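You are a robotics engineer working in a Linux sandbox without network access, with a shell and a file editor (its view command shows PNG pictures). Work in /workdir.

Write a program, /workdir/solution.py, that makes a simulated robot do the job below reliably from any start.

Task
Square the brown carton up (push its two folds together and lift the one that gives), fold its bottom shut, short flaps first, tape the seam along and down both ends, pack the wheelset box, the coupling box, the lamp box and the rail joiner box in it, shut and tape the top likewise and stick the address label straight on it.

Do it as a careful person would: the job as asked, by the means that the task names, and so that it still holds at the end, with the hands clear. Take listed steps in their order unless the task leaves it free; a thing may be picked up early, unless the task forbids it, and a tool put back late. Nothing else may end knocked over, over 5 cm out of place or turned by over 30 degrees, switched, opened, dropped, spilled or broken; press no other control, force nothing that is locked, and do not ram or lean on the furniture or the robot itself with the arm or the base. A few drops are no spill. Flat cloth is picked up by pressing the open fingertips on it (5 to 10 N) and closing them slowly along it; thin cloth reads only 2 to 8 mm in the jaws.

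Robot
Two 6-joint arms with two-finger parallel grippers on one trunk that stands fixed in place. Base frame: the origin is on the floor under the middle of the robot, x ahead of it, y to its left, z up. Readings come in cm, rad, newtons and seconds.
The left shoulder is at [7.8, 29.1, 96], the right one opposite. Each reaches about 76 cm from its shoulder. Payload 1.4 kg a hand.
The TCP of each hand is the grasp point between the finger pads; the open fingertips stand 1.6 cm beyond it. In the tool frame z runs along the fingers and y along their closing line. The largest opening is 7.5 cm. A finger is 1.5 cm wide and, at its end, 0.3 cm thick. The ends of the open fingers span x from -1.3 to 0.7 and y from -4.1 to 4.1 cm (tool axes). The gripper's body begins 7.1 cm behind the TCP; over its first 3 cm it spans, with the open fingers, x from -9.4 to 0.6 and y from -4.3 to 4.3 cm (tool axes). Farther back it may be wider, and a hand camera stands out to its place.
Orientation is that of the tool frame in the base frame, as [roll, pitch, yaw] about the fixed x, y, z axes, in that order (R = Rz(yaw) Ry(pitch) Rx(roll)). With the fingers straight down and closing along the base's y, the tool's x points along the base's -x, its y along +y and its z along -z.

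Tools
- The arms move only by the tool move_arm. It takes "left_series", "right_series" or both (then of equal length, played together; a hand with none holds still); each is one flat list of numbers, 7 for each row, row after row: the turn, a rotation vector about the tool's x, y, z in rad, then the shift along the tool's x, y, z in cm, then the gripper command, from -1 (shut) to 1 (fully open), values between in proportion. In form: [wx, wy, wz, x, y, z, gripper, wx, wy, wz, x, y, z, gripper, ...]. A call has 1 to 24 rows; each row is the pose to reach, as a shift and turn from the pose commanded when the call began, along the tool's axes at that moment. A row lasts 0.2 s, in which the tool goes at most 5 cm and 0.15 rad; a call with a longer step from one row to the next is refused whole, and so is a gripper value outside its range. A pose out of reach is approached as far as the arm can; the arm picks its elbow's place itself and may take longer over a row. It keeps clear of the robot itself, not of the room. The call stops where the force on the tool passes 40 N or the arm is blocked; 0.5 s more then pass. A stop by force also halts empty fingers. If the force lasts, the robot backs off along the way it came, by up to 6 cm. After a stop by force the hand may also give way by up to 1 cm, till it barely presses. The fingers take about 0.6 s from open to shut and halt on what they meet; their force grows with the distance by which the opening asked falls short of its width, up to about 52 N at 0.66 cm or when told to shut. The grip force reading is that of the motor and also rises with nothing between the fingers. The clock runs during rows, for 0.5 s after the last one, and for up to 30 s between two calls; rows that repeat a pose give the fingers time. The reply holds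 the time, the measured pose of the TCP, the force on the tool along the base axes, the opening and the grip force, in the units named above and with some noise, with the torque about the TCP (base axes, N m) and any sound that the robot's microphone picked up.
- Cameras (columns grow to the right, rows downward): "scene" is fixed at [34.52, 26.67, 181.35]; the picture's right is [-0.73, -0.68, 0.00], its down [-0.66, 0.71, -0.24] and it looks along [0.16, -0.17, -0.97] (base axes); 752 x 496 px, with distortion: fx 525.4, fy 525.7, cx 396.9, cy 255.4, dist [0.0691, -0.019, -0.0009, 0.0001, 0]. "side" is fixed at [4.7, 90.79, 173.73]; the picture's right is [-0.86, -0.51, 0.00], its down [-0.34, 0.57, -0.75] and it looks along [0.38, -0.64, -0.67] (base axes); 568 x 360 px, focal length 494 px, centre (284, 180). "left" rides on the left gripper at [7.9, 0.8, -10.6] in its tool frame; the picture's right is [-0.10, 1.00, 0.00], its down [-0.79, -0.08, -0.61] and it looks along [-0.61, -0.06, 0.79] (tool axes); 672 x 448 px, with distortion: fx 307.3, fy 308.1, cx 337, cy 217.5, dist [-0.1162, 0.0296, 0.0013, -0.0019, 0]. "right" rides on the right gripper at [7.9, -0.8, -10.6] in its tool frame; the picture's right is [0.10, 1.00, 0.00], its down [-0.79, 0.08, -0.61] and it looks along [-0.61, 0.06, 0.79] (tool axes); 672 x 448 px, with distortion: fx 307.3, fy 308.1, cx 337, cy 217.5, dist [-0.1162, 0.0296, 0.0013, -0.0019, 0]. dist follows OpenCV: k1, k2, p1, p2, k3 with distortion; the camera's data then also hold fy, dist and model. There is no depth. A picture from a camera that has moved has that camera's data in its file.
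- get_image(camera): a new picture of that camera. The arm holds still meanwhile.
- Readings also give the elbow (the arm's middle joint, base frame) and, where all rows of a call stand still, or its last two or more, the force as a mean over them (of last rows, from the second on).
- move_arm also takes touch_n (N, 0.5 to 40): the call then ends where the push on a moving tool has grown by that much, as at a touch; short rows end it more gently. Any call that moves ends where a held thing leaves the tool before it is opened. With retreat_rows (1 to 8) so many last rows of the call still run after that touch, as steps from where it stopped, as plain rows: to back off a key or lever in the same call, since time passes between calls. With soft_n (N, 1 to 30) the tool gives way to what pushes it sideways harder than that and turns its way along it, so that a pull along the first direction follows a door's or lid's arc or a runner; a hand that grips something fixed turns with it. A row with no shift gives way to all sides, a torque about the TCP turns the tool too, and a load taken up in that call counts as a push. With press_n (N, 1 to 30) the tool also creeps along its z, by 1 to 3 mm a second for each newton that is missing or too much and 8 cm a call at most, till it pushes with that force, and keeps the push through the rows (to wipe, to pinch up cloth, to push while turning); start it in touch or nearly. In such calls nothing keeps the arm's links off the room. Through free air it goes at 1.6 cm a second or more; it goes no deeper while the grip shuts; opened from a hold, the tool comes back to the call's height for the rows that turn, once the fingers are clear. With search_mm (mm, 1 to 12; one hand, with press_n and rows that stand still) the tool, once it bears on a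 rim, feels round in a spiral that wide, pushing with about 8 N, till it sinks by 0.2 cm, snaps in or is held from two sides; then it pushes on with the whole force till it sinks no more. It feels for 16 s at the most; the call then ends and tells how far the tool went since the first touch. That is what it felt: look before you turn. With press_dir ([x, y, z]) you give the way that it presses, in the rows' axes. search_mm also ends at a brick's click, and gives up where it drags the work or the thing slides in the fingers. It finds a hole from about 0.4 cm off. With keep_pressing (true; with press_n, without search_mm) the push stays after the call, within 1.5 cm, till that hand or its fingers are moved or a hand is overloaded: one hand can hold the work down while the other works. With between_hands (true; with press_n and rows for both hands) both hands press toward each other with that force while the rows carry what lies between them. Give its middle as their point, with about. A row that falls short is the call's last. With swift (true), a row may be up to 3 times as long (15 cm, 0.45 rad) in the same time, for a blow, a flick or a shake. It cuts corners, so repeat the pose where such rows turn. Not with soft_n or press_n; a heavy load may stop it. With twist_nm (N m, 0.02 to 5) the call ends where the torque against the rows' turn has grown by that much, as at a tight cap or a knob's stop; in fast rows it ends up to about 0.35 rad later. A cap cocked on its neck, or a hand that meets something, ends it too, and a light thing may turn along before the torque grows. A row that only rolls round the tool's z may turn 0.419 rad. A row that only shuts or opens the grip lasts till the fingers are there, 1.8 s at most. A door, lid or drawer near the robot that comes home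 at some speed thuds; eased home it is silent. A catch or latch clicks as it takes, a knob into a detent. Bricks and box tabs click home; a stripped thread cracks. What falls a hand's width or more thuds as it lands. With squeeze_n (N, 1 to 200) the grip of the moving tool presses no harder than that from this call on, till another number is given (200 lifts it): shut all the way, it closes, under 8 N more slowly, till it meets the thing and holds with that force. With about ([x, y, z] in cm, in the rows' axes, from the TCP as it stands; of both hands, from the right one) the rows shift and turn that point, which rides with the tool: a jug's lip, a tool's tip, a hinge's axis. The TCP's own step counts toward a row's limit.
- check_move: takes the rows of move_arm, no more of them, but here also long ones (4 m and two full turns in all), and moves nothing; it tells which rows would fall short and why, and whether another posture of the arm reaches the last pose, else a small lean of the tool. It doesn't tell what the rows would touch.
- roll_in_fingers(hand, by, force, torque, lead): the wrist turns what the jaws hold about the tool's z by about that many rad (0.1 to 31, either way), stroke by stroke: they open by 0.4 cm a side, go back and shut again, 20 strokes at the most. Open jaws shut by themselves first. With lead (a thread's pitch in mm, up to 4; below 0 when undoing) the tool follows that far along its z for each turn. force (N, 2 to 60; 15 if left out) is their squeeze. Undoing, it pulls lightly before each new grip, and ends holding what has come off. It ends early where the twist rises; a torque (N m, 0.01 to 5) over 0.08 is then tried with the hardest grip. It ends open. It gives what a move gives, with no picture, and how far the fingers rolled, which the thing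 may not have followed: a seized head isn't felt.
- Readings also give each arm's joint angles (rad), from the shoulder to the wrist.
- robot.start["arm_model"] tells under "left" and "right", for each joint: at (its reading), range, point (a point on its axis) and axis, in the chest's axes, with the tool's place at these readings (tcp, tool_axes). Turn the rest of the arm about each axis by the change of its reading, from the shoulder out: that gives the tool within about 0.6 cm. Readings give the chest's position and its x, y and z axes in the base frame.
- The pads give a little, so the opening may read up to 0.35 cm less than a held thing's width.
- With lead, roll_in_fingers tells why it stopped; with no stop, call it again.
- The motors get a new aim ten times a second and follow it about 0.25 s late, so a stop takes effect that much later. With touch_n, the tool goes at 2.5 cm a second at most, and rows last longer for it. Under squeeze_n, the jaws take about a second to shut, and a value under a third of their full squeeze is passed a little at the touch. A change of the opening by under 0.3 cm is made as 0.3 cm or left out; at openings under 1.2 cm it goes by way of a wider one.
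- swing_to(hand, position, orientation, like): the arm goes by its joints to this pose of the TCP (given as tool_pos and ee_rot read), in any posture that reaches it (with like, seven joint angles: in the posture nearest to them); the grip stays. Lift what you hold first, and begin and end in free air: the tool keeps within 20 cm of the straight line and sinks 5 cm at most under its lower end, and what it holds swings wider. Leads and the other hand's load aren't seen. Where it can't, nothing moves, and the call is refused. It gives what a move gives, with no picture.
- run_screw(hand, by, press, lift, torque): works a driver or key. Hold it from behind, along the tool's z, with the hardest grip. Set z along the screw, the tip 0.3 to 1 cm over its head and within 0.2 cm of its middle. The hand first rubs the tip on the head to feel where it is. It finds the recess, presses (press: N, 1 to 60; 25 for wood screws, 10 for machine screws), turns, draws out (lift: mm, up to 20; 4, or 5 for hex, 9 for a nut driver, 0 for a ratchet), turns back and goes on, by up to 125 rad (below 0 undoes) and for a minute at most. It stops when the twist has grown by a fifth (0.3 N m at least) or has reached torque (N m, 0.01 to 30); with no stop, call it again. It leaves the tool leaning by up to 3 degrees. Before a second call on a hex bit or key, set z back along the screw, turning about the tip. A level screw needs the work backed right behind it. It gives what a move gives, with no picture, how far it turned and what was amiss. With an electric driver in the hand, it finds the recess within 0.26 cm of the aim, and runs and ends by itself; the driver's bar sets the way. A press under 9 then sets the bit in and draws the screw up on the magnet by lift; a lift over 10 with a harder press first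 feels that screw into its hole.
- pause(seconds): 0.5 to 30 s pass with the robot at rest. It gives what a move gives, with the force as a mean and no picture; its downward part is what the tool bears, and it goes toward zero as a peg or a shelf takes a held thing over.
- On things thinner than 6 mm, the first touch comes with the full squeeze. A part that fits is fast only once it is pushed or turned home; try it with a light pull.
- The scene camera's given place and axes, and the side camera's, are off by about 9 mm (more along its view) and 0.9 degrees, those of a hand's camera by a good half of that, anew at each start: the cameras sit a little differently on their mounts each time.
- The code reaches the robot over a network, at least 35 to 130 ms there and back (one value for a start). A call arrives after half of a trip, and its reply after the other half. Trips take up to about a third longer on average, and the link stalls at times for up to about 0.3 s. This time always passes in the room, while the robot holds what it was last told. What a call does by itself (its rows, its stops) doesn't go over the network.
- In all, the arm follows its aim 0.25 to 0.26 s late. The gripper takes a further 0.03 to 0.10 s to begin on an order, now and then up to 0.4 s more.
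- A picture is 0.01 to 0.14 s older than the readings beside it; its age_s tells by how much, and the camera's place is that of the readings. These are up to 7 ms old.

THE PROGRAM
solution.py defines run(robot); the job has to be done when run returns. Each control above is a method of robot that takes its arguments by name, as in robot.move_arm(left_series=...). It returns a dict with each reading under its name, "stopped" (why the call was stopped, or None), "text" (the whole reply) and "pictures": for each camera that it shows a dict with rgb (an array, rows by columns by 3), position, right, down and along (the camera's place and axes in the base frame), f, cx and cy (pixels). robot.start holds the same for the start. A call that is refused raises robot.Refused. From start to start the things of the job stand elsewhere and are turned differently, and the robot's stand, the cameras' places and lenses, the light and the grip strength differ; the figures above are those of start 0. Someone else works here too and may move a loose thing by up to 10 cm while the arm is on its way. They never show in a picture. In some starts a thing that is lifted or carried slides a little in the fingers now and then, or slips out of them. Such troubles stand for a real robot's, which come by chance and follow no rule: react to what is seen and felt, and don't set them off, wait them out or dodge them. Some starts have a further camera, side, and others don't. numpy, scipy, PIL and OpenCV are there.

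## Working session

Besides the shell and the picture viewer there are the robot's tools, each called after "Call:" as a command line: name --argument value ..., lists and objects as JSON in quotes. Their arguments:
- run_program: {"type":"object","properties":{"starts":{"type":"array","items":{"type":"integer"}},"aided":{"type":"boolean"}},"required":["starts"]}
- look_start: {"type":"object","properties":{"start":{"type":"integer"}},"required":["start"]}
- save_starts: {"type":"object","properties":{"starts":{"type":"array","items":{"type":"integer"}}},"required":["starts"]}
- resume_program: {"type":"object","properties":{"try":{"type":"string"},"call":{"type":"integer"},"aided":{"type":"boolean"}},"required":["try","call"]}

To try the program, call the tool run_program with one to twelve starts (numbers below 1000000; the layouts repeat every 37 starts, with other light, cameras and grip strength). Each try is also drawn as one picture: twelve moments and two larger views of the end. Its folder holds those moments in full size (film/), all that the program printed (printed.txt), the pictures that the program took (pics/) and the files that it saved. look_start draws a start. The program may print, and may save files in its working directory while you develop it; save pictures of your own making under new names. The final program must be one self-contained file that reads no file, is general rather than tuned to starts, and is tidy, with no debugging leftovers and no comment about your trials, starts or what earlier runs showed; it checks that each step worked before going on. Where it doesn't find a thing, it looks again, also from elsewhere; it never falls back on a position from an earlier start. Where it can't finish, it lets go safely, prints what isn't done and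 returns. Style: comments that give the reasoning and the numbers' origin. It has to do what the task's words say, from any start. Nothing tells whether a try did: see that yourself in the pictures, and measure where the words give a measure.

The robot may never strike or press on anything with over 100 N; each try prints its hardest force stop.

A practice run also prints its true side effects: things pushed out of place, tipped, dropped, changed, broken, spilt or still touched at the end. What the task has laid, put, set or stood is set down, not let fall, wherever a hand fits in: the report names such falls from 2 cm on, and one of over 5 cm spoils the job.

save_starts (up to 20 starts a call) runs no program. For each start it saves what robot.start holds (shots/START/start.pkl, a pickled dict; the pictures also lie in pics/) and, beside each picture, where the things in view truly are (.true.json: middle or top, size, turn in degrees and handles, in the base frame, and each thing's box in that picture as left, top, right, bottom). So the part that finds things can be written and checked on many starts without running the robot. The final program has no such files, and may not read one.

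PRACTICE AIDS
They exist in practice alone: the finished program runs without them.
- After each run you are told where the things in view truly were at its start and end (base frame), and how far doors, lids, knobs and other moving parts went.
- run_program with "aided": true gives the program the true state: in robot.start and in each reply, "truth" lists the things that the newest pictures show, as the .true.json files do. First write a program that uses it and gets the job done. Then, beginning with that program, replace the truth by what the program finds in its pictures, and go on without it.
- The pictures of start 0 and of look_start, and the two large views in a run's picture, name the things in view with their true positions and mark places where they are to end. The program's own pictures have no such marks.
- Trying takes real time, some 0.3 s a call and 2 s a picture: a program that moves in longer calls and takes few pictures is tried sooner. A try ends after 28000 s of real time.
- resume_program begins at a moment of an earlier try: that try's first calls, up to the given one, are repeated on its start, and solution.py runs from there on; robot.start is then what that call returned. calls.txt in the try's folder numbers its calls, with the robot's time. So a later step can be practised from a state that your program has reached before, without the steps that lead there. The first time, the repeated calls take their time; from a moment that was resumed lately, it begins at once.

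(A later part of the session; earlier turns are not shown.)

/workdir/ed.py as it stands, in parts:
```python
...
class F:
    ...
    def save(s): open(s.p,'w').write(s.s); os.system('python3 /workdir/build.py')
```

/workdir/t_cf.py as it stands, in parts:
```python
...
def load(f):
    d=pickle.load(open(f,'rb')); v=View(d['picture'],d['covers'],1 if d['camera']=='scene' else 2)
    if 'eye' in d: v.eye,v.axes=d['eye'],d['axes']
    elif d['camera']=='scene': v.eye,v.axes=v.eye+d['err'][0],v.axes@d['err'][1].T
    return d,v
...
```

Call:
run_program --starts '[1,5,7,22,30,21,28,25]' --aided true

```text
start 1: the program ran to its end; ended at 1295 s after 600 calls; force stops 0; side effects: none; picture: runs/082_start1/film.png
truly, at the start (base frame, cm): brown carton middle [43.0, 20.5, 80.2], turned -90.0 degrees; wheelset box middle [40.0, -12.7, 83.1], turned 0.0 degrees; brown carton inside top [39.0, 20.5, 87.6], turned -90.0 degrees; coupling box middle [39.9, -22.1, 82.6], turned 2.0 degrees; lamp box middle [50.3, -12.7, 82.8], turned -2.0 degrees; rail joiner box middle [50.0, -22.1, 82.7], turned -2.0 degrees; address label middle [62.0, -17.5, 88.9], turned -90.0 degrees; spares board middle [51.0, -17.5, 80.7], turned -90.0 degrees; brown carton back bottom flap middle [34.7, 6.0, 81.1], turned to 0.0 degrees (shut 90.0, open 0.0); brown carton right bottom flap middle [35.1, 2.7, 80.4], turned to -0.0 degrees (shut 90.0, open 0.0); brown carton front bottom flap middle [34.7, 20.5, 80.2], turned to 0.0 degrees (shut 90.0, open 0.0); brown carton left bottom flap middle [35.1, 23.8, 80.8], turned to 0.0 degrees (shut 90.0, open 0.0); label feeder middle [64.6, -17.5, 85.1], turned -90.0 degrees; brown carton back wall middle [43.0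, 6.0, 81.1], turned to 178.0 degrees (shut 90.0, open 0.0); brown carton right wall middle [43.0, 2.7, 80.4], turned to 2.0 degrees (shut 90.0, open 0.0); brown carton left wall middle [43.0, 23.8, 80.8], turned to 2.0 degrees (shut 90.0, open 0.0)
truly, at the end (base frame, cm): brown carton middle [52.5, 10.9, 84.7], turned -113.0 degrees; wheelset box middle [50.7, 17.0, 82.4], turned 67.0 degrees; brown carton inside top [45.7, 13.8, 80.8], turned -113.0 degrees; coupling box middle [46.9, 7.9, 81.9], turned 67.0 degrees; lamp box middle [45.5, 19.1, 82.1], turned 66.0 degrees; rail joiner box middle [41.4, 9.8, 82.0], turned 66.0 degrees; address label middle [43.3, 15.2, 89.5], turned -24.0 degrees; red tape gun middle [45.5, 42.9, 82.9], turned 0.0 degrees; brown carton left wall middle [49.8, 23.7, 84.7], turned to 89.9 degrees (shut 90.0, open 0.0); brown carton left top flap middle [48.4, 20.3, 88.9], turned to 90.0 degrees (shut 90.0, open 0.0); brown carton back wall middle [38.8, 16.7, 84.7], turned to 90.1 degrees (shut 90.0, open 0.0); brown carton back top flap middle [42.2, 15.3, 89.3], turned to 90.3 degrees (shut 90.0, open 0.0); brown carton left bottom flap middle [48.4, 20.3, 80.5], turned to 89.7 degrees (shut 90.0, open 0.0)
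truly, parts that move: brown carton back bottom flap turns from 90 (shut) to 0 (open) degrees: 0 at the start, -4.7 to 90.3 on the way, 90 at the end; brown carton right bottom flap turns from 90 (shut) to 0 (open) degrees: -0 at the start, -1.2 to 142.6 on the way, 89.7 at the end; brown carton front bottom flap turns from 90 (shut) to 0 (open) degrees: 0 at the start, -0.5 to 90.3 on the way, 90 at the end; brown carton left bottom flap turns from 90 (shut) to 0 (open) degrees: 0 at the start, -0.6 to 138.4 on the way, 89.7 at the end; brown carton back wall turns from 90 (shut) to 0 (open) degrees: 178 at the start, 45 to 178 on the way, 90.1 at the end; brown carton right wall turns from 90 (shut) to 0 (open) degrees: 2 at the start, 2 to 135 on the way, 89.9 at the end; brown carton left wall turns from 90 (shut) to 0 (open) degrees: 2 at the start, 2 to 135 on the way, 89.9 at the end; brown carton right top flap turns from 90 (shut) to 0 (open) degrees: -0 at the start, -0 to 138.5 on the way, 90 at the end
[0] ## calibrated: things off [ 0.1 -0. ] sd [0.1 0.2] zeros [ 0  0  0  1  1 -1] [ 0  0  0 -1  0  0]
[16] end call 600 t 1295.3 real 1333 s

start 5: the program ran to its end; ended at 629 s after 274 calls; force stops 0; side effects: none; picture: runs/082_start5/film.png
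truly, at the start (base frame, cm): brown carton middle [43.0, 7.3, 80.2], turned -93.0 degrees; wheelset box middle [40.0, -22.7, 83.1], turned 0.0 degrees; brown carton inside top [39.0, 7.6, 87.6], turned -93.0 degrees; coupling box middle [39.9, -32.1, 82.6], turned 2.0 degrees; lamp box middle [50.3, -22.7, 82.8], turned -2.0 degrees; rail joiner box middle [50.0, -32.1, 82.7], turned -2.0 degrees; address label middle [62.0, -27.5, 88.9], turned -90.0 degrees; red tape gun middle [46.3, 36.6, 82.9], turned 1.0 degrees; brown carton left bottom flap middle [35.3, 11.1, 80.8], turned to 0.0 degrees (shut 90.0, open 0.0); brown carton left wall middle [43.2, 10.6, 80.8], turned to 2.0 degrees (shut 90.0, open 0.0); brown carton front bottom flap middle [34.7, 7.8, 80.2], turned to 0.0 degrees (shut 90.0, open 0.0); brown carton left top flap middle [51.0, 10.1, 80.8], turned to 0.0 degrees (shut 90.0, open 0.0); brown carton front top flap middle [51.2, 6.8, 80.2], turned to 0.0 degrees (shut 90.0, open 0.0); spares board middle [51.0, -27.5, 80.7], turned -90.0 degrees; brown carton back bottom flap middle [33.9, -6.6, 81.1], turned to 0.0 degrees (shut 90.0, open 0.0); brown carton back wall middle [42.1, -7.1, 81.1], turned to 178.0 degrees (shut 90.0, open 0.0)
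truly, at the end (base frame, cm): brown carton middle [36.4, 9.7, 91.9], turned -117.0 degrees; wheelset box middle [40.0, -22.7, 83.1], turned 0.0 degrees; brown carton inside top [43.1, 6.3, 95.9], turned -117.0 degrees; coupling box middle [39.9, -32.1, 82.6], turned 2.0 degrees; lamp box middle [50.3, -22.7, 82.8], turned -2.0 degrees; rail joiner box middle [50.0, -32.1, 82.7], turned -2.0 degrees; address label middle [62.0, -27.5, 88.9], turned -90.0 degrees; spares board middle [51.0, -27.5, 80.7], turned -90.0 degrees; red tape gun middle [46.1, 21.1, 82.9], turned -16.0 degrees; brown carton left wall middle [47.9, 15.9, 91.9], turned to 89.9 degrees (shut 90.0, open 0.0)
truly, parts that move: brown carton left bottom flap turns from 90 (shut) to 0 (open) degrees: 0 at the start, 0 to 139.7 on the way, 89.9 at the end; brown carton left wall turns from 90 (shut) to 0 (open) degrees: 2 at the start, 2 to 135 on the way, 89.9 at the end; brown carton front bottom flap turns from 90 (shut) to 0 (open) degrees: 0 at the start, -2.7 to 90.3 on the way, 90.2 at the end; brown carton left top flap turns from 90 (shut) to 0 (open) degrees: 0 at the start, 0 to 1.6 on the way, 1.5 at the end; brown carton front top flap turns from 90 (shut) to 0 (open) degrees: 0 at the start, -0.5 to 1.4 on the way, 0.1 at the end; brown carton back bottom flap turns from 90 (shut) to 0 (open) degrees: 0 at the start, -5.8 to 90.3 on the way, 90.2 at the end; brown carton back wall turns from 90 (shut) to 0 (open) degrees: 178 at the start, 45 to 178 on the way, 90.1 at the end; brown carton back top flap turns from 90 (shut) to 0 (open) degrees: 0 at the start, 0 to 1.9 on the way, 1.2 at the end
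[0] ## calibrated: things off [0.2 0.1] sd [0.1 0.1] zeros [ 0  0  0 -2  0  0] [ 0  0  0  3  1 -1]
[6] a move was stopped: stopped in row 7 (left hand): the held thing left the tool; .
[6] the gun is not to be found.
[6] the gun is not to be found.
[6] the gun keeps being elsewhere.
[6] FAILED at call 271 Snag("the left hand can't reach [41. 21. 86.]") ['attempt:1203']
[6] end call 274 t 627.3 real 650 s

start 7: the program ran to its end; ended at 1360 s after 617 calls; force stops 0; side effects: none; picture: runs/082_start7/film.png
truly, at the start (base frame, cm): brown carton middle [52.4, 20.8, 80.2], turned -105.0 degrees; wheelset box middle [51.7, -17.9, 83.1], turned 0.0 degrees; brown carton inside top [48.6, 21.8, 87.6], turned -105.0 degrees; coupling box middle [51.6, -27.3, 82.6], turned 2.0 degrees; lamp box middle [62.0, -17.9, 82.8], turned -2.0 degrees; rail joiner box middle [61.7, -27.3, 82.7], turned -2.0 degrees; address label middle [73.7, -22.6, 88.9], turned -90.0 degrees; brown carton back bottom flap middle [40.7, 9.0, 81.1], turned to 0.0 degrees (shut 90.0, open 0.0); brown carton right bottom flap middle [40.2, 5.7, 80.4], turned to -0.0 degrees (shut 90.0, open 0.0); brown carton front bottom flap middle [44.4, 23.0, 80.2], turned to 0.0 degrees (shut 90.0, open 0.0); brown carton left bottom flap middle [45.7, 26.0, 80.8], turned to 0.0 degrees (shut 90.0, open 0.0); brown carton back wall middle [48.7, 6.8, 81.1], turned to 178.0 degrees (shut 90.0, open 0.0); brown carton right wall middle [47.8, 3.6, 80.4], turned to 2.0 degrees (shut 90.0, open 0.0); brown carton left wall middle [53.3, 24.0, 80.8], turned to 2.0 degrees (shut 90.0, open 0.0); brown carton back top flap middle [56.6, 4.7, 81.1], turned to 0.0 degrees (shut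 90.0, open 0.0); brown carton right top flap middle [55.4, 1.6, 80.4], turned to -0.0 degrees (shut 90.0, open 0.0)
truly, at the end (base frame, cm): brown carton middle [55.3, 11.2, 84.7], turned -112.0 degrees; wheelset box middle [53.3, 17.1, 82.4], turned 69.0 degrees; brown carton inside top [48.4, 14.0, 80.8], turned -112.0 degrees; coupling box middle [50.0, 8.3, 81.9], turned 70.0 degrees; lamp box middle [48.1, 18.9, 82.1], turned 68.0 degrees; rail joiner box middle [44.7, 9.7, 82.0], turned 69.0 degrees; address label middle [46.1, 14.9, 89.5], turned -23.0 degrees; red tape gun middle [56.1, 42.7, 82.9], turned -3.0 degrees; ballast bowl middle [3.0, 82.0, 83.4], turned -90.0 degrees; brown carton left wall middle [52.5, 23.9, 84.7], turned to 89.9 degrees (shut 90.0, open 0.0); brown carton left top flap middle [51.1, 20.5, 88.9], turned to 89.9 degrees (shut 90.0, open 0.0); brown carton back wall middle [41.5, 16.8, 84.7], turned to 90.1 degrees (shut 90.0, open 0.0); brown carton back top flap middle [45.0, 15.4, 89.3], turned to 90.2 degrees (shut 90.0, open 0.0)
truly, parts that move: brown carton back bottom flap turns from 90 (shut) to 0 (open) degrees: 0 at the start, -2 to 90.3 on the way, 90 at the end; brown carton right bottom flap turns from 90 (shut) to 0 (open) degrees: -0 at the start, -0.9 to 144.7 on the way, 89.7 at the end; brown carton front bottom flap turns from 90 (shut) to 0 (open) degrees: 0 at the start, 0 to 90.3 on the way, 90 at the end; brown carton left bottom flap turns from 90 (shut) to 0 (open) degrees: 0 at the start, -0.4 to 139.1 on the way, 89.7 at the end; brown carton back wall turns from 90 (shut) to 0 (open) degrees: 178 at the start, 45 to 178 on the way, 90.1 at the end; brown carton right wall turns from 90 (shut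) to 0 (open) degrees: 2 at the start, 2 to 135 on the way, 89.9 at the end; brown carton left wall turns from 90 (shut) to 0 (open) degrees: 2 at the start, 2 to 135 on the way, 89.9 at the end; brown carton back top flap turns from 90 (shut) to 0 (open) degrees: 0 at the start, 0 to 90.3 on the way, 90.2 at the end
[0] ## calibrated: things off [0.1 0.2] sd [0.1 0.1] zeros [ 0  0  0  0  0 -3] [0 0 0 0 0 0]
[16] end call 617 t 1359.6 real 1391 s

start 22: the program ran to its end; ended at 1297 s after 604 calls; force stops 0; side effects: none; picture: runs/082_start22/film.png
truly, at the start (base frame, cm): brown carton middle [48.1, 21.7, 80.2], turned -108.0 degrees; wheelset box middle [47.7, -13.0, 83.1], turned -1.0 degrees; brown carton inside top [44.4, 22.9, 87.6], turned -108.0 degrees; coupling box middle [47.5, -22.4, 82.6], turned 1.0 degrees; lamp box middle [58.0, -13.1, 82.8], turned -3.0 degrees; rail joiner box middle [57.6, -22.5, 82.7], turned -3.0 degrees; address label middle [69.6, -18.1, 88.9], turned -91.0 degrees; brown carton back bottom flap middle [35.8, 10.5, 81.1], turned to 0.0 degrees (shut 90.0, open 0.0); brown carton right bottom flap middle [35.1, 7.3, 80.4], turned to -0.0 degrees (shut 90.0, open 0.0); brown carton front bottom flap middle [40.3, 24.3, 80.2], turned to 0.0 degrees (shut 90.0, open 0.0); brown carton left bottom flap middle [41.7, 27.2, 80.8], turned to 0.0 degrees (shut 90.0, open 0.0); brown carton back wall middle [43.6, 7.9, 81.1], turned to 178.0 degrees (shut 90.0, open 0.0); brown carton right wall middle [42.6, 4.8, 80.4], turned to 2.0 degrees (shut 90.0, open 0.0); brown carton left wall middle [49.2, 24.8, 80.8], turned to 2.0 degrees (shut 90.0, open 0.0); brown carton back top flap middle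 [51.4, 5.3, 81.1], turned to 0.0 degrees (shut 90.0, open 0.0); brown carton right top flap middle [50.0, 2.3, 80.4], turned to -0.0 degrees (shut 90.0, open 0.0)
truly, at the end (base frame, cm): brown carton middle [51.8, 11.5, 84.7], turned -115.0 degrees; wheelset box middle [50.4, 17.8, 82.4], turned 63.0 degrees; brown carton inside top [45.1, 14.7, 80.8], turned -115.0 degrees; coupling box middle [46.3, 8.9, 81.9], turned 63.0 degrees; lamp box middle [46.5, 20.5, 82.1], turned 65.0 degrees; rail joiner box middle [41.1, 10.7, 82.0], turned 65.0 degrees; address label middle [42.7, 15.3, 89.5], turned -26.0 degrees; red tape gun middle [50.7, 46.9, 82.9], turned -3.0 degrees; brown carton left wall middle [49.6, 24.4, 84.7], turned to 89.8 degrees (shut 90.0, open 0.0); brown carton left top flap middle [48.0, 21.0, 88.9], turned to 89.9 degrees (shut 90.0, open 0.0); brown carton back wall middle [38.3, 17.8, 84.7], turned to 90.2 degrees (shut 90.0, open 0.0); brown carton back top flap middle [41.7, 16.2, 89.3], turned to 90.1 degrees (shut 90.0, open 0.0); brown carton left bottom flap middle [48.0, 21.0, 80.5], turned to 89.7 degrees (shut 90.0, open 0.0)
truly, parts that move: brown carton back bottom flap turns from 90 (shut) to 0 (open) degrees: 0 at the start, -3.1 to 90.3 on the way, 90 at the end; brown carton right bottom flap turns from 90 (shut) to 0 (open) degrees: -0 at the start, -1 to 143.9 on the way, 89.7 at the end; brown carton front bottom flap turns from 90 (shut) to 0 (open) degrees: 0 at the start, -1 to 90.3 on the way, 90 at the end; brown carton left bottom flap turns from 90 (shut) to 0 (open) degrees: 0 at the start, -0.3 to 140.1 on the way, 89.7 at the end; brown carton back wall turns from 90 (shut) to 0 (open) degrees: 178 at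 the start, 45 to 178 on the way, 90.2 at the end; brown carton right wall turns from 90 (shut) to 0 (open) degrees: 2 at the start, 2 to 135 on the way, 89.8 at the end; brown carton left wall turns from 90 (shut) to 0 (open) degrees: 2 at the start, 2 to 135 on the way, 89.8 at the end; brown carton back top flap turns from 90 (shut) to 0 (open) degrees: 0 at the start, -1.3 to 90.3 on the way, 90.1 at the end
[0] ## calibrated: things off [ 0.4 -0. ] sd [0.1 0. ] zeros [ 0  0  0  0  2 -5] [ 0  0  1  3 -1  4]
[16] end call 604 t 1297.3 real 1340 s

start 30: the program ran to its end; ended at 323 s after 83 calls; force stops 0; side effects: none; picture: runs/082_start30/film.png
truly, at the start (base frame, cm): brown carton middle [45.5, 17.5, 80.2], turned -86.0 degrees; wheelset box middle [40.0, -12.7, 83.1], turned 0.0 degrees; brown carton inside top [41.6, 17.2, 87.6], turned -86.0 degrees; coupling box middle [39.9, -22.1, 82.6], turned 2.0 degrees; lamp box middle [50.3, -12.7, 82.8], turned -2.0 degrees; rail joiner box middle [50.0, -22.1, 82.7], turned -2.0 degrees; address label middle [62.0, -17.5, 88.9], turned -90.0 degrees; brown carton front bottom flap middle [37.3, 16.9, 80.2], turned to 0.0 degrees (shut 90.0, open 0.0); brown carton left bottom flap middle [37.5, 20.2, 80.8], turned to 0.0 degrees (shut 90.0, open 0.0); brown carton back bottom flap middle [38.3, 2.5, 81.1], turned to 0.0 degrees (shut 90.0, open 0.0); brown carton left wall middle [45.3, 20.8, 80.8], turned to 2.0 degrees (shut 90.0, open 0.0); brown carton back wall middle [46.6, 3.1, 81.1], turned to 178.0 degrees (shut 90.0, open 0.0); brown carton left top flap middle [53.1, 21.4, 80.8], turned to 0.0 degrees (shut 90.0, open 0.0); brown carton front top flap middle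 [53.8, 18.1, 80.2], turned to 0.0 degrees (shut 90.0, open 0.0); brown carton back top flap middle [54.8, 3.7, 81.1], turned to 0.0 degrees (shut 90.0, open 0.0); brown carton right top flap middle [54.7, 0.4, 80.4], turned to -0.0 degrees (shut 90.0, open 0.0)
truly, at the end (base frame, cm): brown carton middle [49.7, 21.3, 80.2], turned -95.0 degrees; wheelset box middle [40.0, -12.7, 83.1], turned 0.0 degrees; brown carton inside top [45.8, 21.7, 87.6], turned -95.0 degrees; coupling box middle [39.9, -22.1, 82.6], turned 2.0 degrees; lamp box middle [50.3, -12.7, 82.8], turned -2.0 degrees; rail joiner box middle [50.0, -22.1, 82.7], turned -2.0 degrees; address label middle [62.0, -17.5, 88.9], turned -90.0 degrees; red tape gun middle [36.4, 59.1, 82.9], turned 102.0 degrees; brown carton left bottom flap middle [42.8, 32.7, 87.6], turned to -0.0 degrees (shut 90.0, open 0.0); brown carton left wall middle [50.7, 32.0, 87.6], turned to 90.3 degrees (shut 90.0, open 0.0); brown carton back bottom flap middle [41.5, 22.2, 95.0], turned to 0.0 degrees (shut 90.0, open 0.0); brown carton back wall middle [49.7, 21.4, 95.0], turned to 89.7 degrees (shut 90.0, open 0.0); brown carton left top flap middle [58.5, 31.3, 87.6], turned to -0.0 degrees (shut 90.0, open 0.0); brown carton front bottom flap middle [41.5, 22.1, 80.2], turned to 0.1 degrees (shut 90.0, open 0.0)
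truly, parts that move: brown carton front bottom flap turns from 90 (shut) to 0 (open) degrees: 0 at the start, 0 to 0.1 on the way, 0.1 at the end; brown carton left bottom flap turns from 90 (shut) to 0 (open) degrees: 0 at the start, 0 to 0 on the way, -0 at the end; brown carton back bottom flap turns from 90 (shut) to 0 (open) degrees: 0 at the start, 0 to 0 on the way, 0 at the end; brown carton left wall turns from 90 (shut) to 0 (open) degrees: 2 at the start, 2 to 135 on the way, 90.3 at the end; brown carton back wall turns from 90 (shut) to 0 (open) degrees: 178 at the start, 45 to 178 on the way, 89.7 at the end; brown carton left top flap turns from 90 (shut) to 0 (open) degrees: 0 at the start, 0 to 0 on the way, -0 at the end; brown carton front top flap turns from 90 (shut) to 0 (open) degrees: 0 at the start, 0 to 0.1 on the way, 0.1 at the end; brown carton back top flap turns from 90 (shut) to 0 (open) degrees: 0 at the start, 0 to 0 on the way, 0 at the end
[0] ## calibrated: things off [ 0.  -0.1] sd [0.1 0.1] zeros [ 0  0  0 -1  0 -1] [ 0  0  0  4  0 -1]
[3] there is no free way for the left and right hand.
[3] there is no free way for the left and right hand.
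[3] there is no free way for the left and right hand.
[3] there is no free way for the left and right hand.
[3] FAILED at call 80 Snag('there is no free way for the left and right hand') ['attempt:1203']
[3] end call 83 t 171.8 real 585 s

start 21: the program ran to its end; ended at 247 s after 109 calls; force stops 0; side effects: none; picture: runs/082_start21/film.png
truly, at the start (base frame, cm): brown carton middle [51.7, 28.0, 80.2], turned -98.0 degrees; wheelset box middle [51.5, -2.9, 83.1], turned -3.0 degrees; brown carton inside top [47.7, 28.5, 87.6], turned -98.0 degrees; coupling box middle [50.9, -12.2, 82.6], turned -1.0 degrees; lamp box middle [61.8, -3.4, 82.8], turned -5.0 degrees; rail joiner box middle [61.0, -12.8, 82.7], turned -5.0 degrees; address label middle [73.2, -8.8, 88.9], turned -93.0 degrees; brown carton back bottom flap middle [41.5, 14.7, 81.1], turned to 0.0 degrees (shut 90.0, open 0.0); brown carton front bottom flap middle [43.5, 29.1, 80.2], turned to 0.0 degrees (shut 90.0, open 0.0); brown carton left bottom flap middle [44.3, 32.3, 80.8], turned to 0.0 degrees (shut 90.0, open 0.0); brown carton back wall middle [49.7, 13.6, 81.1], turned to 178.0 degrees (shut 90.0, open 0.0); brown carton left wall middle [52.1, 31.2, 80.8], turned to 2.0 degrees (shut 90.0, open 0.0); spares board middle [62.2, -8.2, 80.7], turned -93.0 degrees; brown carton right wall middle [49.2, 10.4, 80.4], turned to 2.0 degrees (shut 90.0, open 0.0); brown carton back top flap middle [57.8, 12.5, 81.1], turned to 0.0 degrees (shut 90.0, open 0.0); brown carton left top flap middle [59.9, 30.1, 80.8], turned to 0.0 degrees (shut 90.0, open 0.0)
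truly, at the end (base frame, cm): brown carton middle [53.7, 30.3, 80.2], turned -109.0 degrees; wheelset box middle [51.5, -2.9, 83.1], turned -3.0 degrees; brown carton inside top [49.9, 31.6, 87.6], turned -109.0 degrees; coupling box middle [50.9, -12.2, 82.6], turned -1.0 degrees; lamp box middle [61.8, -3.4, 82.8], turned -5.0 degrees; rail joiner box middle [61.0, -12.8, 82.7], turned -5.0 degrees; address label middle [73.2, -8.8, 88.9], turned -93.0 degrees; red tape gun middle [43.2, 61.1, 82.9], turned 107.0 degrees; brown carton left bottom flap middle [49.3, 41.7, 87.5], turned to -1.5 degrees (shut 90.0, open 0.0); brown carton back bottom flap middle [44.9, 30.2, 94.7], turned to 0.0 degrees (shut 90.0, open 0.0); brown carton front bottom flap middle [45.9, 33.0, 80.2], turned to 0.1 degrees (shut 90.0, open 0.0); brown carton left wall middle [56.7, 39.0, 87.5], turned to 78.1 degrees (shut 90.0, open 0.0); brown carton back wall middle [52.7, 27.5, 94.7], turned to 101.9 degrees (shut 90.0, open 0.0); brown carton right bottom flap middle [42.3, 21.4, 87.4], turned to 0.2 degrees (shut 90.0, open 0.0); brown carton left top flap middle [64.1, 36.4, 87.5], turned to 0.0 degrees (shut 90.0, open 0.0); brown carton right wall middle [49.7, 18.8, 87.4], turned to 78.1 degrees (shut 90.0, open 0.0)
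truly, parts that move: brown carton back bottom flap turns from 90 (shut) to 0 (open) degrees: 0 at the start, 0 to 0 on the way, 0 at the end; brown carton front bottom flap turns from 90 (shut) to 0 (open) degrees: 0 at the start, 0 to 0.1 on the way, 0.1 at the end; brown carton left bottom flap turns from 90 (shut) to 0 (open) degrees: 0 at the start, -1.5 to 0 on the way, -1.5 at the end; brown carton back wall turns from 90 (shut) to 0 (open) degrees: 178 at the start, 45 to 178 on the way, 101.9 at the end; brown carton left wall turns from 90 (shut) to 0 (open) degrees: 2 at the start, 2 to 135 on the way, 78.1 at the end; brown carton right wall turns from 90 (shut) to 0 (open) degrees: 2 at the start, 2 to 135 on the way, 78.1 at the end; brown carton back top flap turns from 90 (shut) to 0 (open) degrees: 0 at the start, 0 to 0 on the way, 0 at the end; brown carton left top flap turns from 90 (shut) to 0 (open) degrees: 0 at the start, 0 to 0 on the way, 0 at the end
[0] ## calibrated: things off [0.2 0. ] sd [0.1 0.1] zeros [0 0 0 3 3 1] [ 0  0  0 -4 -1  0]
[3] the fingers missed the flap.
[3] the left hand can't reach [58. 41. 88.].
[3] the left hand can't reach [58. 41. 88.].
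[3] the left hand can't reach [58. 40. 88.].
[3] FAILED at call 106 Snag("the left hand can't reach [58. 40. 88.]") ['attempt:1203']
[3] end call 109 t 231.4 real 272 s

start 28: the program ran to its end; ended at 1545 s after 723 calls; force stops 0; side effects: none; picture: runs/082_start28/film.png
truly, at the start (base frame, cm): brown carton middle [48.7, 25.8, 80.2], turned -80.0 degrees; wheelset box middle [50.0, -7.7, 83.1], turned 0.0 degrees; brown carton inside top [44.8, 25.1, 87.6], turned -80.0 degrees; coupling box middle [49.9, -17.1, 82.6], turned 2.0 degrees; lamp box middle [60.3, -7.7, 82.8], turned -2.0 degrees; rail joiner box middle [60.0, -17.1, 82.7], turned -2.0 degrees; address label middle [72.0, -12.5, 88.9], turned -90.0 degrees; brown carton left bottom flap middle [40.4, 27.7, 80.8], turned to 0.0 degrees (shut 90.0, open 0.0); brown carton front bottom flap middle [40.5, 24.4, 80.2], turned to 0.0 degrees (shut 90.0, open 0.0); brown carton back bottom flap middle [43.0, 10.1, 81.1], turned to 0.0 degrees (shut 90.0, open 0.0); brown carton left wall middle [48.1, 29.0, 80.8], turned to 2.0 degrees (shut 90.0, open 0.0); spares board middle [61.0, -12.5, 80.7], turned -90.0 degrees; brown carton right bottom flap middle [43.9, 6.9, 80.4], turned to -0.0 degrees (shut 90.0, open 0.0); brown carton back wall middle [51.1, 11.5, 81.1], turned to 178.0 degrees (shut 90.0, open 0.0); brown carton right wall middle [51.7, 8.3, 80.4], turned to 2.0 degrees (shut 90.0, open 0.0); brown carton left top flap middle [55.9, 30.3, 80.8], turned to 0.0 degrees (shut 90.0, open 0.0)
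truly, at the end (base frame, cm): brown carton middle [54.4, 12.4, 84.7], turned -109.0 degrees; wheelset box middle [52.3, 18.0, 82.4], turned 73.0 degrees; brown carton inside top [47.4, 14.8, 80.8], turned -109.0 degrees; coupling box middle [49.5, 8.7, 81.9], turned -107.0 degrees; lamp box middle [47.0, 19.4, 82.1], turned 73.0 degrees; rail joiner box middle [44.3, 10.0, 82.0], turned -106.0 degrees; address label middle [45.1, 15.5, 89.5], turned -20.0 degrees; red tape gun middle [55.8, 50.1, 82.9], turned 3.0 degrees; brown carton left wall middle [50.9, 24.9, 84.7], turned to 89.8 degrees (shut 90.0, open 0.0); brown carton left top flap middle [49.7, 21.4, 88.9], turned to 90.0 degrees (shut 90.0, open 0.0); brown carton back wall middle [40.3, 17.3, 84.7], turned to 90.2 degrees (shut 90.0, open 0.0); brown carton back top flap middle [43.8, 16.0, 89.3], turned to 90.3 degrees (shut 90.0, open 0.0)
truly, parts that move: brown carton left bottom flap turns from 90 (shut) to 0 (open) degrees: 0 at the start, -0.7 to 140 on the way, 89.7 at the end; brown carton front bottom flap turns from 90 (shut) to 0 (open) degrees: 0 at the start, 0 to 90.3 on the way, 90 at the end; brown carton back bottom flap turns from 90 (shut) to 0 (open) degrees: 0 at the start, -2.4 to 90.3 on the way, 90 at the end; brown carton left wall turns from 90 (shut) to 0 (open) degrees: 2 at the start, 2 to 135 on the way, 89.8 at the end; brown carton right bottom flap turns from 90 (shut) to 0 (open) degrees: -0 at the start, -1.6 to 146.3 on the way, 89.7 at the end; brown carton back wall turns from 90 (shut) to 0 (open) degrees: 178 at the start, 45 to 178 on the way, 90.2 at the end; brown carton right wall turns from 90 (shut) to 0 (open) degrees: 2 at the start, 2 to 135 on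 the way, 89.8 at the end; brown carton left top flap turns from 90 (shut) to 0 (open) degrees: 0 at the start, 0 to 129.9 on the way, 90 at the end
[0] ## calibrated: things off [ 0.3 -0. ] sd [0.1 0.1] zeros [ 0  0  0 -5  0 -4] [ 0  0  0 -1 -3 -1]
[9] the left hand can't reach [51.  5. 86.].
[14] the tape wasn't cut.
[14] the carton keeps being elsewhere.
[16] end call 723 t 1545.5 real 1597 s

start 25: the program ran to its end; ended at 748 s after 293 calls; force stops 0; side effects: none; picture: runs/082_start25/film.png
truly, at the start (base frame, cm): brown carton middle [50.3, 10.7, 80.2], turned -99.0 degrees; wheelset box middle [52.0, -22.9, 83.1], turned 0.0 degrees; brown carton inside top [46.4, 11.3, 87.6], turned -99.0 degrees; coupling box middle [51.9, -32.3, 82.6], turned 2.0 degrees; lamp box middle [62.3, -23.0, 82.8], turned -2.0 degrees; rail joiner box middle [62.0, -32.4, 82.7], turned -2.0 degrees; address label middle [74.0, -27.8, 88.9], turned -90.0 degrees; brown carton left bottom flap middle [43.0, 15.1, 80.8], turned to 0.0 degrees (shut 90.0, open 0.0); brown carton front bottom flap middle [42.2, 11.9, 80.2], turned to 0.0 degrees (shut 90.0, open 0.0); brown carton left wall middle [50.8, 13.9, 80.8], turned to 2.0 degrees (shut 90.0, open 0.0); red tape gun middle [56.4, 31.2, 82.9], turned 0.0 degrees; brown carton left top flap middle [58.6, 12.8, 80.8], turned to 0.0 degrees (shut 90.0, open 0.0); brown carton back bottom flap middle [40.0, -2.4, 81.1], turned to 0.0 degrees (shut 90.0, open 0.0); brown carton front top flap middle [58.5, 9.5, 80.2], turned to 0.0 degrees (shut 90.0, open 0.0); brown carton right bottom flap middle [39.9, -5.7, 80.4], turned to -0.0 degrees (shut 90.0, open 0.0); brown carton back wall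 middle [48.2, -3.6, 81.1], turned to 178.0 degrees (shut 90.0, open 0.0)
truly, at the end (base frame, cm): brown carton middle [41.7, 16.3, 91.8], turned -119.0 degrees; wheelset box middle [52.0, -22.9, 83.1], turned 0.0 degrees; brown carton inside top [48.2, 12.7, 95.8], turned -119.0 degrees; coupling box middle [51.9, -32.3, 82.6], turned 2.0 degrees; lamp box middle [62.3, -23.0, 82.8], turned -2.0 degrees; rail joiner box middle [62.0, -32.4, 82.7], turned -2.0 degrees; address label middle [74.0, -27.8, 88.9], turned -90.0 degrees; ballast bowl middle [3.0, 77.0, 83.4], turned -90.0 degrees; brown carton left wall middle [53.4, 22.1, 91.9], turned to 89.8 degrees (shut 90.0, open 0.0); brown carton left bottom flap middle [51.6, 18.9, 96.1], turned to 88.9 degrees (shut 90.0, open 0.0); brown carton front bottom flap middle [44.9, 14.6, 97.1], turned to 78.5 degrees (shut 90.0, open 0.0); brown carton front top flap middle [41.3, 16.6, 83.6], turned to -8.8 degrees (shut 90.0, open 0.0); brown carton left top flap middle [53.4, 22.0, 84.0], turned to 1.4 degrees (shut 90.0, open 0.0)
truly, parts that move: brown carton left bottom flap turns from 90 (shut) to 0 (open) degrees: 0 at the start, -0.1 to 138.3 on the way, 88.9 at the end; brown carton front bottom flap turns from 90 (shut) to 0 (open) degrees: 0 at the start, -2.6 to 90.3 on the way, 78.5 at the end; brown carton left wall turns from 90 (shut) to 0 (open) degrees: 2 at the start, 2 to 135 on the way, 89.8 at the end; brown carton left top flap turns from 90 (shut) to 0 (open) degrees: 0 at the start, 0 to 3.2 on the way, 1.4 at the end; brown carton back bottom flap turns from 90 (shut) to 0 (open) degrees: 0 at the start, -1.6 to 90.3 on the way, 78.7 at the end; brown carton front top flap turns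 from 90 (shut) to 0 (open) degrees: 0 at the start, -21.7 to 1.3 on the way, -8.8 at the end; brown carton right bottom flap turns from 90 (shut) to 0 (open) degrees: -0 at the start, -0.7 to 150.8 on the way, 89 at the end; brown carton back wall turns from 90 (shut) to 0 (open) degrees: 178 at the start, 45 to 178 on the way, 90.2 at the end
[0] ## calibrated: things off [0.3 0.2] sd [0.1 0.1] zeros [0 0 0 1 1 0] [ 0  0  0 -2  2  3]
[4] a short flap stands up again.
[6] the tape didn't take.
[6] nothing was felt where it should be.
[6] there is no free way for the left hand.
[6] a move was stopped: stopped in row 22 (left hand): the held thing left the tool;.
[6] FAILED at call 288 Snag('the gun is not to be found') ['attempt:1203']
[6] end call 293 t 747.9 real 875 s
```

View /workdir/runs/082_start1/film.png

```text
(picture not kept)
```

```bash
cd /workdir; cat tr.py; for s in 5 25 21; do echo == $s; grep -v "^    [a-z].*err" runs/082_start$s/log.txt | grep -v "^  File\|^    [a-z^~]\|^Traceback\|^$" | cut -c1-170 | tail -32; done
```

```text
"tr.py FIRST LAST [run] : the trace of a try; positions in the frame of the carton as the program believed it"
import sys,glob,pickle; from dev import *
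d=sorted(glob.glob('runs/'+(sys.argv[3] if len(sys.argv)>3 else '')+'*'))[-1]; a,b=int(sys.argv[1]),int(sys.argv[2]); f=open(d+'/trace.pkl','rb')
fm=lambda v,k=1:'('+','.join('%.*f'%(k,x) for x in v)+')'
while True:
    try: r=pickle.load(f)
    except EOFError: break
    if not a<=r['n']<=b: continue
    c=r['carton']; P=c.place if c else Place(NOTHING,0); out=[]
    for k,h in r['hands'].items():
        g=h['goal']
        if g is not None: out.append(f"{k.upper()}{fm(P.local(h['p']))} e{fm((h['p']-g.p)@P.R)} r{fm(np.degrees(rotvec(h['R']@g.R.T))@P.R,0)} F{fm(h['F']@P.R,0)}"+(' w%.2f'%h['w'] if h['w']>.1 else ''))
    t=true_carton(r['T'],c or Carton(P,True,False))
    if t: t,tilt=t; out.append('| '+fm(P.local(t.place.p))+' y%.0f s%.0f n%.0f f%.0f l%.0f r%.0f'%(t.place.yaw-P.yaw,*t[3:8])+(' tilt%.0f'%tilt if tilt>1.5 else ''))
    print(r['n'],r['by'],*out,*[f'{k}{v}' for k,v in r['heard'].items()])
== 5
[3] call 76 t173 stand the carton bottom up
    95 true [44.3 14.  91.9] -5 s-1 n0 fnan l0 rnan tilt 0 | err [0.2 0.2] -0 s+1
[4] call 96 t228 fold the short flaps of the bottom
    105 true [44.4 13.9 91.9] -5 s-0 n0 fnan l48 rnan tilt 0 | err [0.2 0.2] 0 s+0 l+1 r+nan
    114 true [44.4 14.1 91.9] -5 s-1 n0 fnan l48 rnan tilt 0 | err [0.3 0.2] 0 s+1 l+1 r+nan
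    124 true [44.6 14.3 91.9] -5 s-1 n0 fnan l79 rnan tilt 0 | err [0.3 0.2] 0 s+1 l+1 r+nan
[5] call 125 t318 fold the long flaps of the bottom
    140 true [44.8 14.  91.9] -21 s-1 n0 fnan l79 rnan tilt 0 | err [0.2 0.1] 1
    158 true [44.7 14.1 91.9] -20 s-2 n0 fnan l84 rnan tilt 0 | err [0.4 0.1] 0 n-2 f+nan
    171 true [45.4 14.1 91.9] -20 s-0 n40 fnan l86 rnan tilt 0 | err [0.3 0. ] 0 n-1 f+nan
[6] call 172 t422 tape the bottom
   !! 199 ['heard: thud', 'stopped in row 7 (left hand): the held thing left the tool; the commanded pose is now the measured one']
Once more, since a move was stopped: stopped in row 7 (left hand): the held thing left the tool; .
   snag at call 199
    203 true [45.1 13.2 91.9] -20 s-0 n90 fnan l90 rnan tilt 0 | err [0.3 0.1] 0 s+0 n-9 f+nan l-11 r+nan
Once more, since the gun is not to be found.
   snag at call 213
    215 true [45.1 13.2 91.9] -20 s-0 n90 fnan l90 rnan tilt 0 | err [0.3 0.1] 0 s+0 n-9 f+nan l-14 r+nan
Once more, since the gun is not to be found.
   snag at call 225
    227 true [45.1 13.2 91.9] -20 s-0 n90 fnan l90 rnan tilt 0 | err [0.3 0.1] 0 s+0 n-11 f+nan l-8 r+nan
Once more, since the gun keeps being elsewhere.
   snag at call 239
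    261 true [45.  13.9 91.9] -22 s-0 n90 fnan l90 rnan tilt 0 | err [0.3 0.2] 1
FAILED at call 271 Snag("the left hand can't reach [41. 21. 86.]") ['attempt:1203']
   snag at call 271
core.Snag: the left hand can't reach [41. 21. 86.]
The above exception was the direct cause of the following exception:
         ~~~~~~~~~~~^^^^^^
core.Snag: the left hand can't reach [41. 21. 86.]
true [43.5  7.5 91.9] -28 s-0 n90 f90 l90 r90 2.8002724330362976
end call 274 t 627.3 real 650 s
== 25
   snag at call 126
    127 true [48.7 16.9 91.9] -5 s-2 n-2 fnan l69 rnan tilt 0 | err [-0.  -0.2] 1 s+2 n-0 f+nan l-3 r+nan
    137 true [48.1 14.6 91.9] -20 s-3 n-1 fnan l79 rnan tilt 0 | err [-0.1 -0.1] 1 s+1 l-5 r+nan
[5] call 138 t355 fold the long flaps of the bottom
    156 true [48.2 14.5 91.9] -20 s-2 n-1 fnan l83 rnan tilt 0 | err [ 0.2 -0.1] 2 n-1 f+nan
    169 true [49.  14.6 91.9] -19 s-1 n40 fnan l86 rnan tilt 0 | err [-0.1  0.1] 0 n+4 f+nan
[6] call 170 t431 tape the bottom
Once more, since the tape didn't take.
   snag at call 199
    207 true [49.3 14.3 91.9] -19 s-0 n78 fnan l89 rnan tilt 0 | err [0.2 0.1] 1 s+0 n+6 f+nan l-4 r+nan
   !! 225 ['the right forearm leant on something, up to 15 N']
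   !! 226 ['the right forearm leant on something, up to 10 N']
Once more, since nothing was felt where it should be.
   snag at call 233
   !! 234 ['the right forearm leant on something, up to 9 N']
   !! 235 ['the right forearm leant on something, up to 13 N']
Once more, since there is no free way for the left hand.
   snag at call 235
    247 true [48.1 17.5 91.9] -22 s-0 n78 f78 l89 r89 tilt 0 | err [0.3 0. ] 0 s+0 n-5 f+3 l-6 r-5
    259 true [48.3 13.4 91.9] -28 s-0 n78 fnan l89 rnan tilt 0 | err [ 0.2 -0.1] -0
   !! 272 ['heard: thud', 'stopped in row 22 (left hand): the held thing left the tool; the commanded pose is now the measured one']
Once more, since a move was stopped: stopped in row 22 (left hand): the held thing left the tool;.
   snag at call 272
    277 true [48.2 12.7 91.8] -29 s-0 n78 fnan l89 rnan tilt 0 | err [0.3 0.2] 1 s+0 n+0 f+nan l-6 r+nan
FAILED at call 288 Snag('the gun is not to be found') ['attempt:1203']
   snag at call 288
core.Snag: the gun is not to be found
The above exception was the direct cause of the following exception:
         ~~~~~~~~~~~^^^^^^
core.Snag: the gun is not to be found
true [48.2 12.7 91.9] -29 s-0 n78 f79 l89 r89 0.08731187349754015
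end call 293 t 747.9 real 875 s
== 21
[0] call 0 t0 find the things
## calibrated: things off [0.2 0. ] sd [0.1 0.1] zeros [0 0 0 3 3 1] [ 0  0  0 -4 -1  0]
[1] call 31 t66 lay the tape gun ready
[2] call 39 t80 square the carton up
    76 true [48.4 31.3 87.6] -7 s0 n0 f0 l0 r0 tilt 0 | err [ 0.2 -0.1] -0 s-0
[3] call 77 t171 stand the carton bottom up
    92 true [50.9 26.9 87.5] -4 s-13 n0 f0 l0 r0 tilt 0 | err [ 0.1 -2.1] -1
Once more, since the fingers missed the flap.
   snag at call 97
    103 true [53.2 28.9 87.5] -19 s-12 n0 f0 l-2 r0 tilt 0 | err [-0.6 -1.7] -1 s+12 n-11 f+2 l+4 r+20
Once more, since the left hand can't reach [58. 41. 88.].
   snag at call 103
    104 true [53.2 28.9 87.5] -19 s-12 n0 f0 l-2 r0 tilt 0 | err [-0.5 -1.8] -1 s+14 n-7 f+2 l+6 r+7
Once more, since the left hand can't reach [58. 41. 88.].
   snag at call 104
    105 true [53.2 28.9 87.5] -19 s-12 n0 f0 l-2 r0 tilt 0 | err [-0.5 -1.8] -1 s+14 n-11 f+2 l+4 r+8
Once more, since the left hand can't reach [58. 40. 88.].
   snag at call 105
    106 true [53.2 28.9 87.5] -19 s-12 n0 f0 l-2 r0 tilt 0 | err [-0.5 -1.8] -1 s+14 n+4 f+2 l+4 r+8
FAILED at call 106 Snag("the left hand can't reach [58. 40. 88.]") ['attempt:1203']
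   snag at call 106
                ~~~~~~~~~~~~~^^^^^^^^^^^^^^^^^^^^^^^^^^^^^^^^^^^^^^^^^^^^^^
core.Snag: the left hand can't reach [58. 40. 88.]
The above exception was the direct cause of the following exception:
         ~~~~~~~~~~~^^^^^^
core.Snag: the left hand can't reach [58. 40. 88.]
true [53.  28.8 87.5] -19 s-12 n0 f0 l-2 r0 1.9178104550600625
end call 109 t 231.4 real 272 s
```

```bash
cd /workdir; python3 tr.py 172 200 082_start5 | cut -c1-200; echo; python3 tr.py 260 273 082_start25 | cut -c1-200; grep -n "^19[89]\|^ *19[89]" runs/082_start5/calls.txt | cut -c1-300; ls runs/082_start5/pics | tail -30 | tr '\n' ' '
```

```text
173 travel:536 L(-19.9,35.3,-5.3) e(-0.0,0.1,0.1) r(-0,-0,0) F(1,1,-1) w7.49 | (-0.3,-0.1,0.0) y-1 s-0 n40 f38 l86 rnan
175 grasp_gun:1420 L(-19.9,35.2,-11.3) e(-0.0,0.0,0.1) r(-0,-0,0) F(-0,-0,1) w7.49 | (-0.3,-0.1,0.1) y-0 s-0 n40 fnan l86 rnan
176 grasp_gun:1421 L(-19.7,35.4,-11.2) e(0.1,0.2,0.1) r(0,-0,-1) F(1,2,3) w2.18 | (-0.3,-0.1,0.1) y-0 s-0 n40 fnan l86 rnan
177 take_gun:1467 L(-19.7,35.5,-5.3) e(0.1,0.3,0.1) r(1,-0,-0) F(0,-1,-6) w2.18 | (-0.3,-0.1,0.1) y-1 s-0 n40 fnan l86 rnan
178 travel:536 R(0.0,-4.7,13.7) e(0.0,-0.1,0.2) r(0,0,-1) F(-1,-1,1) w7.49 | (-0.3,-0.1,0.0) y-1 s-0 n40 f38 l86 r86
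180 tack:1942 R(-0.3,-4.8,5.0) e(-0.3,-0.1,-0.4) r(-0,1,0) F(-0,-1,17) w3.63 | (-0.2,-0.2,0.0) y-1 s-0 n90 f90 l90 r90
181 travel:536 L(0.3,3.4,10.0) e(0.3,0.4,0.4) r(1,-1,-0) F(1,1,-3) w2.18 | (-0.2,-0.2,0.0) y-1 s-0 n90 f90 l90 r90
182 feel:517 L(0.3,2.8,7.7) e(0.3,0.3,0.4) r(1,-1,-0) F(1,-0,-3) w2.18 | (-0.2,-0.2,0.0) y-1 s-0 n90 f90 l90 r90
183 feel:521 L(0.2,2.8,7.2) e(0.2,0.3,0.4) r(1,-1,-0) F(1,1,-4) w2.18 | (-0.2,-0.2,0.0) y-1 s-0 n90 f90 l90 r90
184 feel:521 L(0.2,2.7,6.7) e(0.2,0.2,0.4) r(1,-1,-0) F(0,-0,-2) w2.18 | (-0.2,-0.2,0.0) y-1 s-0 n90 f90 l90 r90
185 feel:521 L(0.2,2.7,6.2) e(0.2,0.2,0.4) r(1,-1,-0) F(1,1,-4) w2.18 | (-0.2,-0.2,0.0) y-1 s-0 n90 f90 l90 r90
186 feel:521 L(0.5,2.8,5.9) e(0.5,0.3,0.7) r(1,-1,-0) F(-0,0,-3) w2.18 | (-0.2,-0.2,0.0) y-1 s-0 n90 f90 l90 r90
187 feel:521 L(0.8,2.7,5.9) e(0.8,0.2,1.2) r(1,-2,-0) F(0,1,-1) w2.18 | (-0.2,-0.2,0.0) y-1 s-0 n90 f90 l90 r90
188 feel:524 L(0.5,2.7,5.6) e(0.5,0.2,0.1) r(0,-1,1) F(1,0,4) w2.18 | (-0.2,-0.2,0.0) y-1 s-0 n90 f90 l90 r90 rip1
189 tack:1947 L(0.1,9.5,5.6) e(0.1,-0.1,0.0) r(-0,0,0) F(-1,-2,3) w2.18 | (-0.2,-0.2,0.0) y-1 s-0 n90 f90 l90 r90 rip2
190 down_left_end:1956 L(0.2,14.2,3.7) e(0.2,0.3,0.1) r(1,-1,0) F(1,-1,-4) w2.18 | (-0.2,-0.2,0.0) y-1 s-0 n90 f90 l90 r90
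191 feel:517 L(0.1,13.3,3.6) e(0.1,0.4,0.0) r(1,-1,-0) F(1,1,-4) w2.18 | (-0.2,-0.2,0.0) y-1 s-0 n90 f90 l90 r90
192 feel:521 L(0.1,12.8,3.7) e(0.1,0.3,0.0) r(1,-1,-0) F(1,2,-4) w2.18 | (-0.2,-0.2,0.0) y-1 s-0 n90 f90 l90 r90
193 feel:521 L(0.2,12.4,3.7) e(0.2,0.3,0.1) r(1,-1,-0) F(-1,1,-3) w2.18 | (-0.2,-0.2,0.0) y-1 s-0 n90 f90 l90 r90
194 feel:521 L(0.1,12.0,3.7) e(0.1,0.3,0.1) r(1,-1,-0) F(1,0,-5) w2.18 | (-0.2,-0.2,0.0) y-1 s-0 n90 f90 l90 r90
195 feel:521 L(0.3,11.9,3.7) e(0.3,0.6,0.1) r(1,-1,0) F(0,2,-5) w2.18 | (-0.2,-0.2,0.0) y-1 s-0 n90 f90 l90 r90
196 feel:524 L(0.1,11.5,3.7) e(0.1,0.0,0.1) r(1,-1,-0) F(0,6,-3) w2.18 | (-0.2,-0.2,0.0) y-1 s-0 n90 f90 l90 r90 rip1
197 down_left_end:1958 L(-0.1,11.5,-0.6) e(-0.1,0.0,-0.0) r(1,0,-0) F(-0,6,-2) w2.18 | (-0.2,-0.2,0.0) y-1 s-0 n90 f90 l90 r90 rip1
198 down_left_end:1962 L(0.3,12.0,-0.3) e(0.3,0.3,0.3) r(1,-1,-0) F(1,6,-4) w2.18 | (-0.1,-0.3,0.0) y-1 s-0 n90 f90 l90 r90 snap1
199 down_left_end:1963 L(1.2,19.9,11.0) e(1.2,0.4,1.5) r(2,-3,0) F(1,-0,-1) | (-0.3,-1.0,0.0) y-1 s-0 n90 f90 l90 r90 thud1
200 clear_hands:1226 R(-0.2,-8.0,9.1) e(-0.1,-0.5,-0.9) r(-2,1,-1) F(0,-1,-1) w3.63 | (-0.3,-1.1,0.0) y-1 s-0 n90 f90 l90 r90

260 travel:536 L(-16.7,34.1,-7.1) e(3.7,-1.0,-1.8) r(-2,-4,-1) F(-0,-2,-0) w7.50 | (-0.3,-0.1,0.0) y0 s-0 n78 f78 l89 rnan
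262 travel:536 L(-34.4,27.2,5.3) e(2.7,-0.2,-2.8) r(-2,-4,-1) F(1,2,2) w7.50 | (-0.2,-0.0,0.0) y0 s-0 n78 fnan l89 rnan
264 travel:536 L(-12.9,32.9,-6.8) e(3.8,-1.3,-1.5) r(-2,-5,-1) F(1,1,0) w7.50 | (-0.3,-0.1,0.0) y0 s-0 n78 f78 l89 rnan
266 grasp_gun:1420 L(-12.7,32.8,-11.8) e(4.0,-1.4,-0.4) r(-2,-4,-2) F(3,1,15) w7.50 | (-0.3,-0.1,0.0) y0 s-0 n78 f78 l89 rnan
267 grasp_gun:1421 L(-13.2,32.4,-11.9) e(3.4,-1.8,-0.6) r(-3,-3,-1) F(-0,-1,13) w2.18 | (-0.3,-0.1,0.0) y0 s-0 n78 f78 l89 rnan
268 take_gun:1467 L(-12.9,33.0,-6.8) e(3.8,-1.2,-1.4) r(-2,-4,-1) F(-0,1,-5) w2.18 | (-0.3,-0.1,0.0) y0 s-0 n78 f78 l89 rnan
269 travel:536 R(-0.3,-4.6,14.1) e(-0.3,0.0,0.5) r(-0,0,-0) F(-0,-1,0) w7.50 | (-0.3,-0.1,-0.0) y-0 s-0 n78 f78 l89 r89
271 tack:1942 R(-0.3,-4.7,4.8) e(-0.3,-0.1,-0.6) r(-1,0,-0) F(-0,-1,17) w3.55 | (0.1,-0.1,-0.0) y0 s-0 n90 f90 l90 r90
272 travel:536 L(-4.2,29.3,8.1) e(-4.2,26.3,-1.5) r(24,2,24) F(1,0,0) | (-0.1,-0.5,-0.0) y0 s-0 n83 f82 l89 r89 thud1
273 clear_hands:1226 R(-0.2,-7.9,9.0) e(-0.1,-1.0,-1.4) r(-4,1,-1) F(1,1,-0) w3.55 | (-0.0,-0.7,-0.0) y-0 s-0 n78 f79 l89 r89
198:198 471.3 s move_arm
199:199 473.8 s move_arm
267_left.json 267_left.png 269_scene.json 269_scene.png 270_scene.json 270_scene.png 273_scene.json 273_scene.png 276_scene.json 276_scene.png 279_scene.json 279_scene.png 291_scene.json 291_scene.png 293_left.json 293_left.png 295_scene.json 295_scene.png 297_left.json 297_left.png 299_left.json 299_left.png 301_scene.json 301_scene.png 302_scene.json 302_scene.png 303_left.json 303_left.png 304_right.json 304_right.png 
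```

```bash
cd /workdir; cat > t1.py <<'E'
import glob; from dev import *
from PIL import Image
ims=[]
for pat,ns in(('runs/082_start5',(201,204)),('runs/082_start25',(274,279)),('runs/077*',(0,9999))):
    fs=[f for f in sorted(glob.glob(pat+'/look_*.pkl')) if ns[0]<=int(f[-7:-4])<=ns[1]]
    fs=[f for f in fs if pickle.load(open(f,'rb'))['camera']=='scene']
    for f in fs[-1:]:
        d=pickle.load(open(f,'rb')); print(f,d['truth'].get('red tape gun')); ims.append(Image.fromarray(d['picture']['rgb']).crop((100,20,600,480)))
M=Image.new('RGB',(500*len(ims),460))
for i,im in enumerate(ims): M.paste(im,(i*500,0))
M.save('v/m.png')
E
python3 t1.py; grep -h "thud" runs/0[78]*/printed.txt runs/0[78]*/log.txt | cut -c1-150; grep -l thud runs/0[78]*/printed.txt runs/0[78]*/log.txt
```

```text
runs/082_start5/look_203.pkl {'name': 'red tape gun', 'centre': [49.8, 30.6, 88.7], 'size': [30.7, 12.5, 5.8], 'yaw': 31.0, 'tilt': 90, 'foot_top_z': [73.1, 104.3], 'handles': [[45.6, 28.1, 96.8]]}
runs/082_start25/look_277.pkl None
runs/077_start5/look_049.pkl {'name': 'red tape gun', 'centre': [36.8, 59.7, 82.9], 'size': [30.7, 12.5, 5.8], 'yaw': 103.0, 'tilt': 0, 'foot_top_z': [80.0, 85.8], 'handles': [[40.6, 51.0, 82.9]]}
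   !! 445 ['heard: thud', 'stopped in row 4 (right hand): the held thing left the tool; the commanded pose is now the measured one']
   !! 159 ['heard: thud', 'stopped in row 20 (left hand): the held thing left the tool; the commanded pose is now the measured one']
   !! 272 ['heard: thud', 'stopped in row 22 (left hand): the held thing left the tool; the commanded pose is now the measured one']
   !! 199 ['heard: thud', 'stopped in row 7 (left hand): the held thing left the tool; the commanded pose is now the measured one']
runs/073_start31/printed.txt
runs/079_start5/printed.txt
runs/082_start25/log.txt
runs/082_start5/log.txt
```

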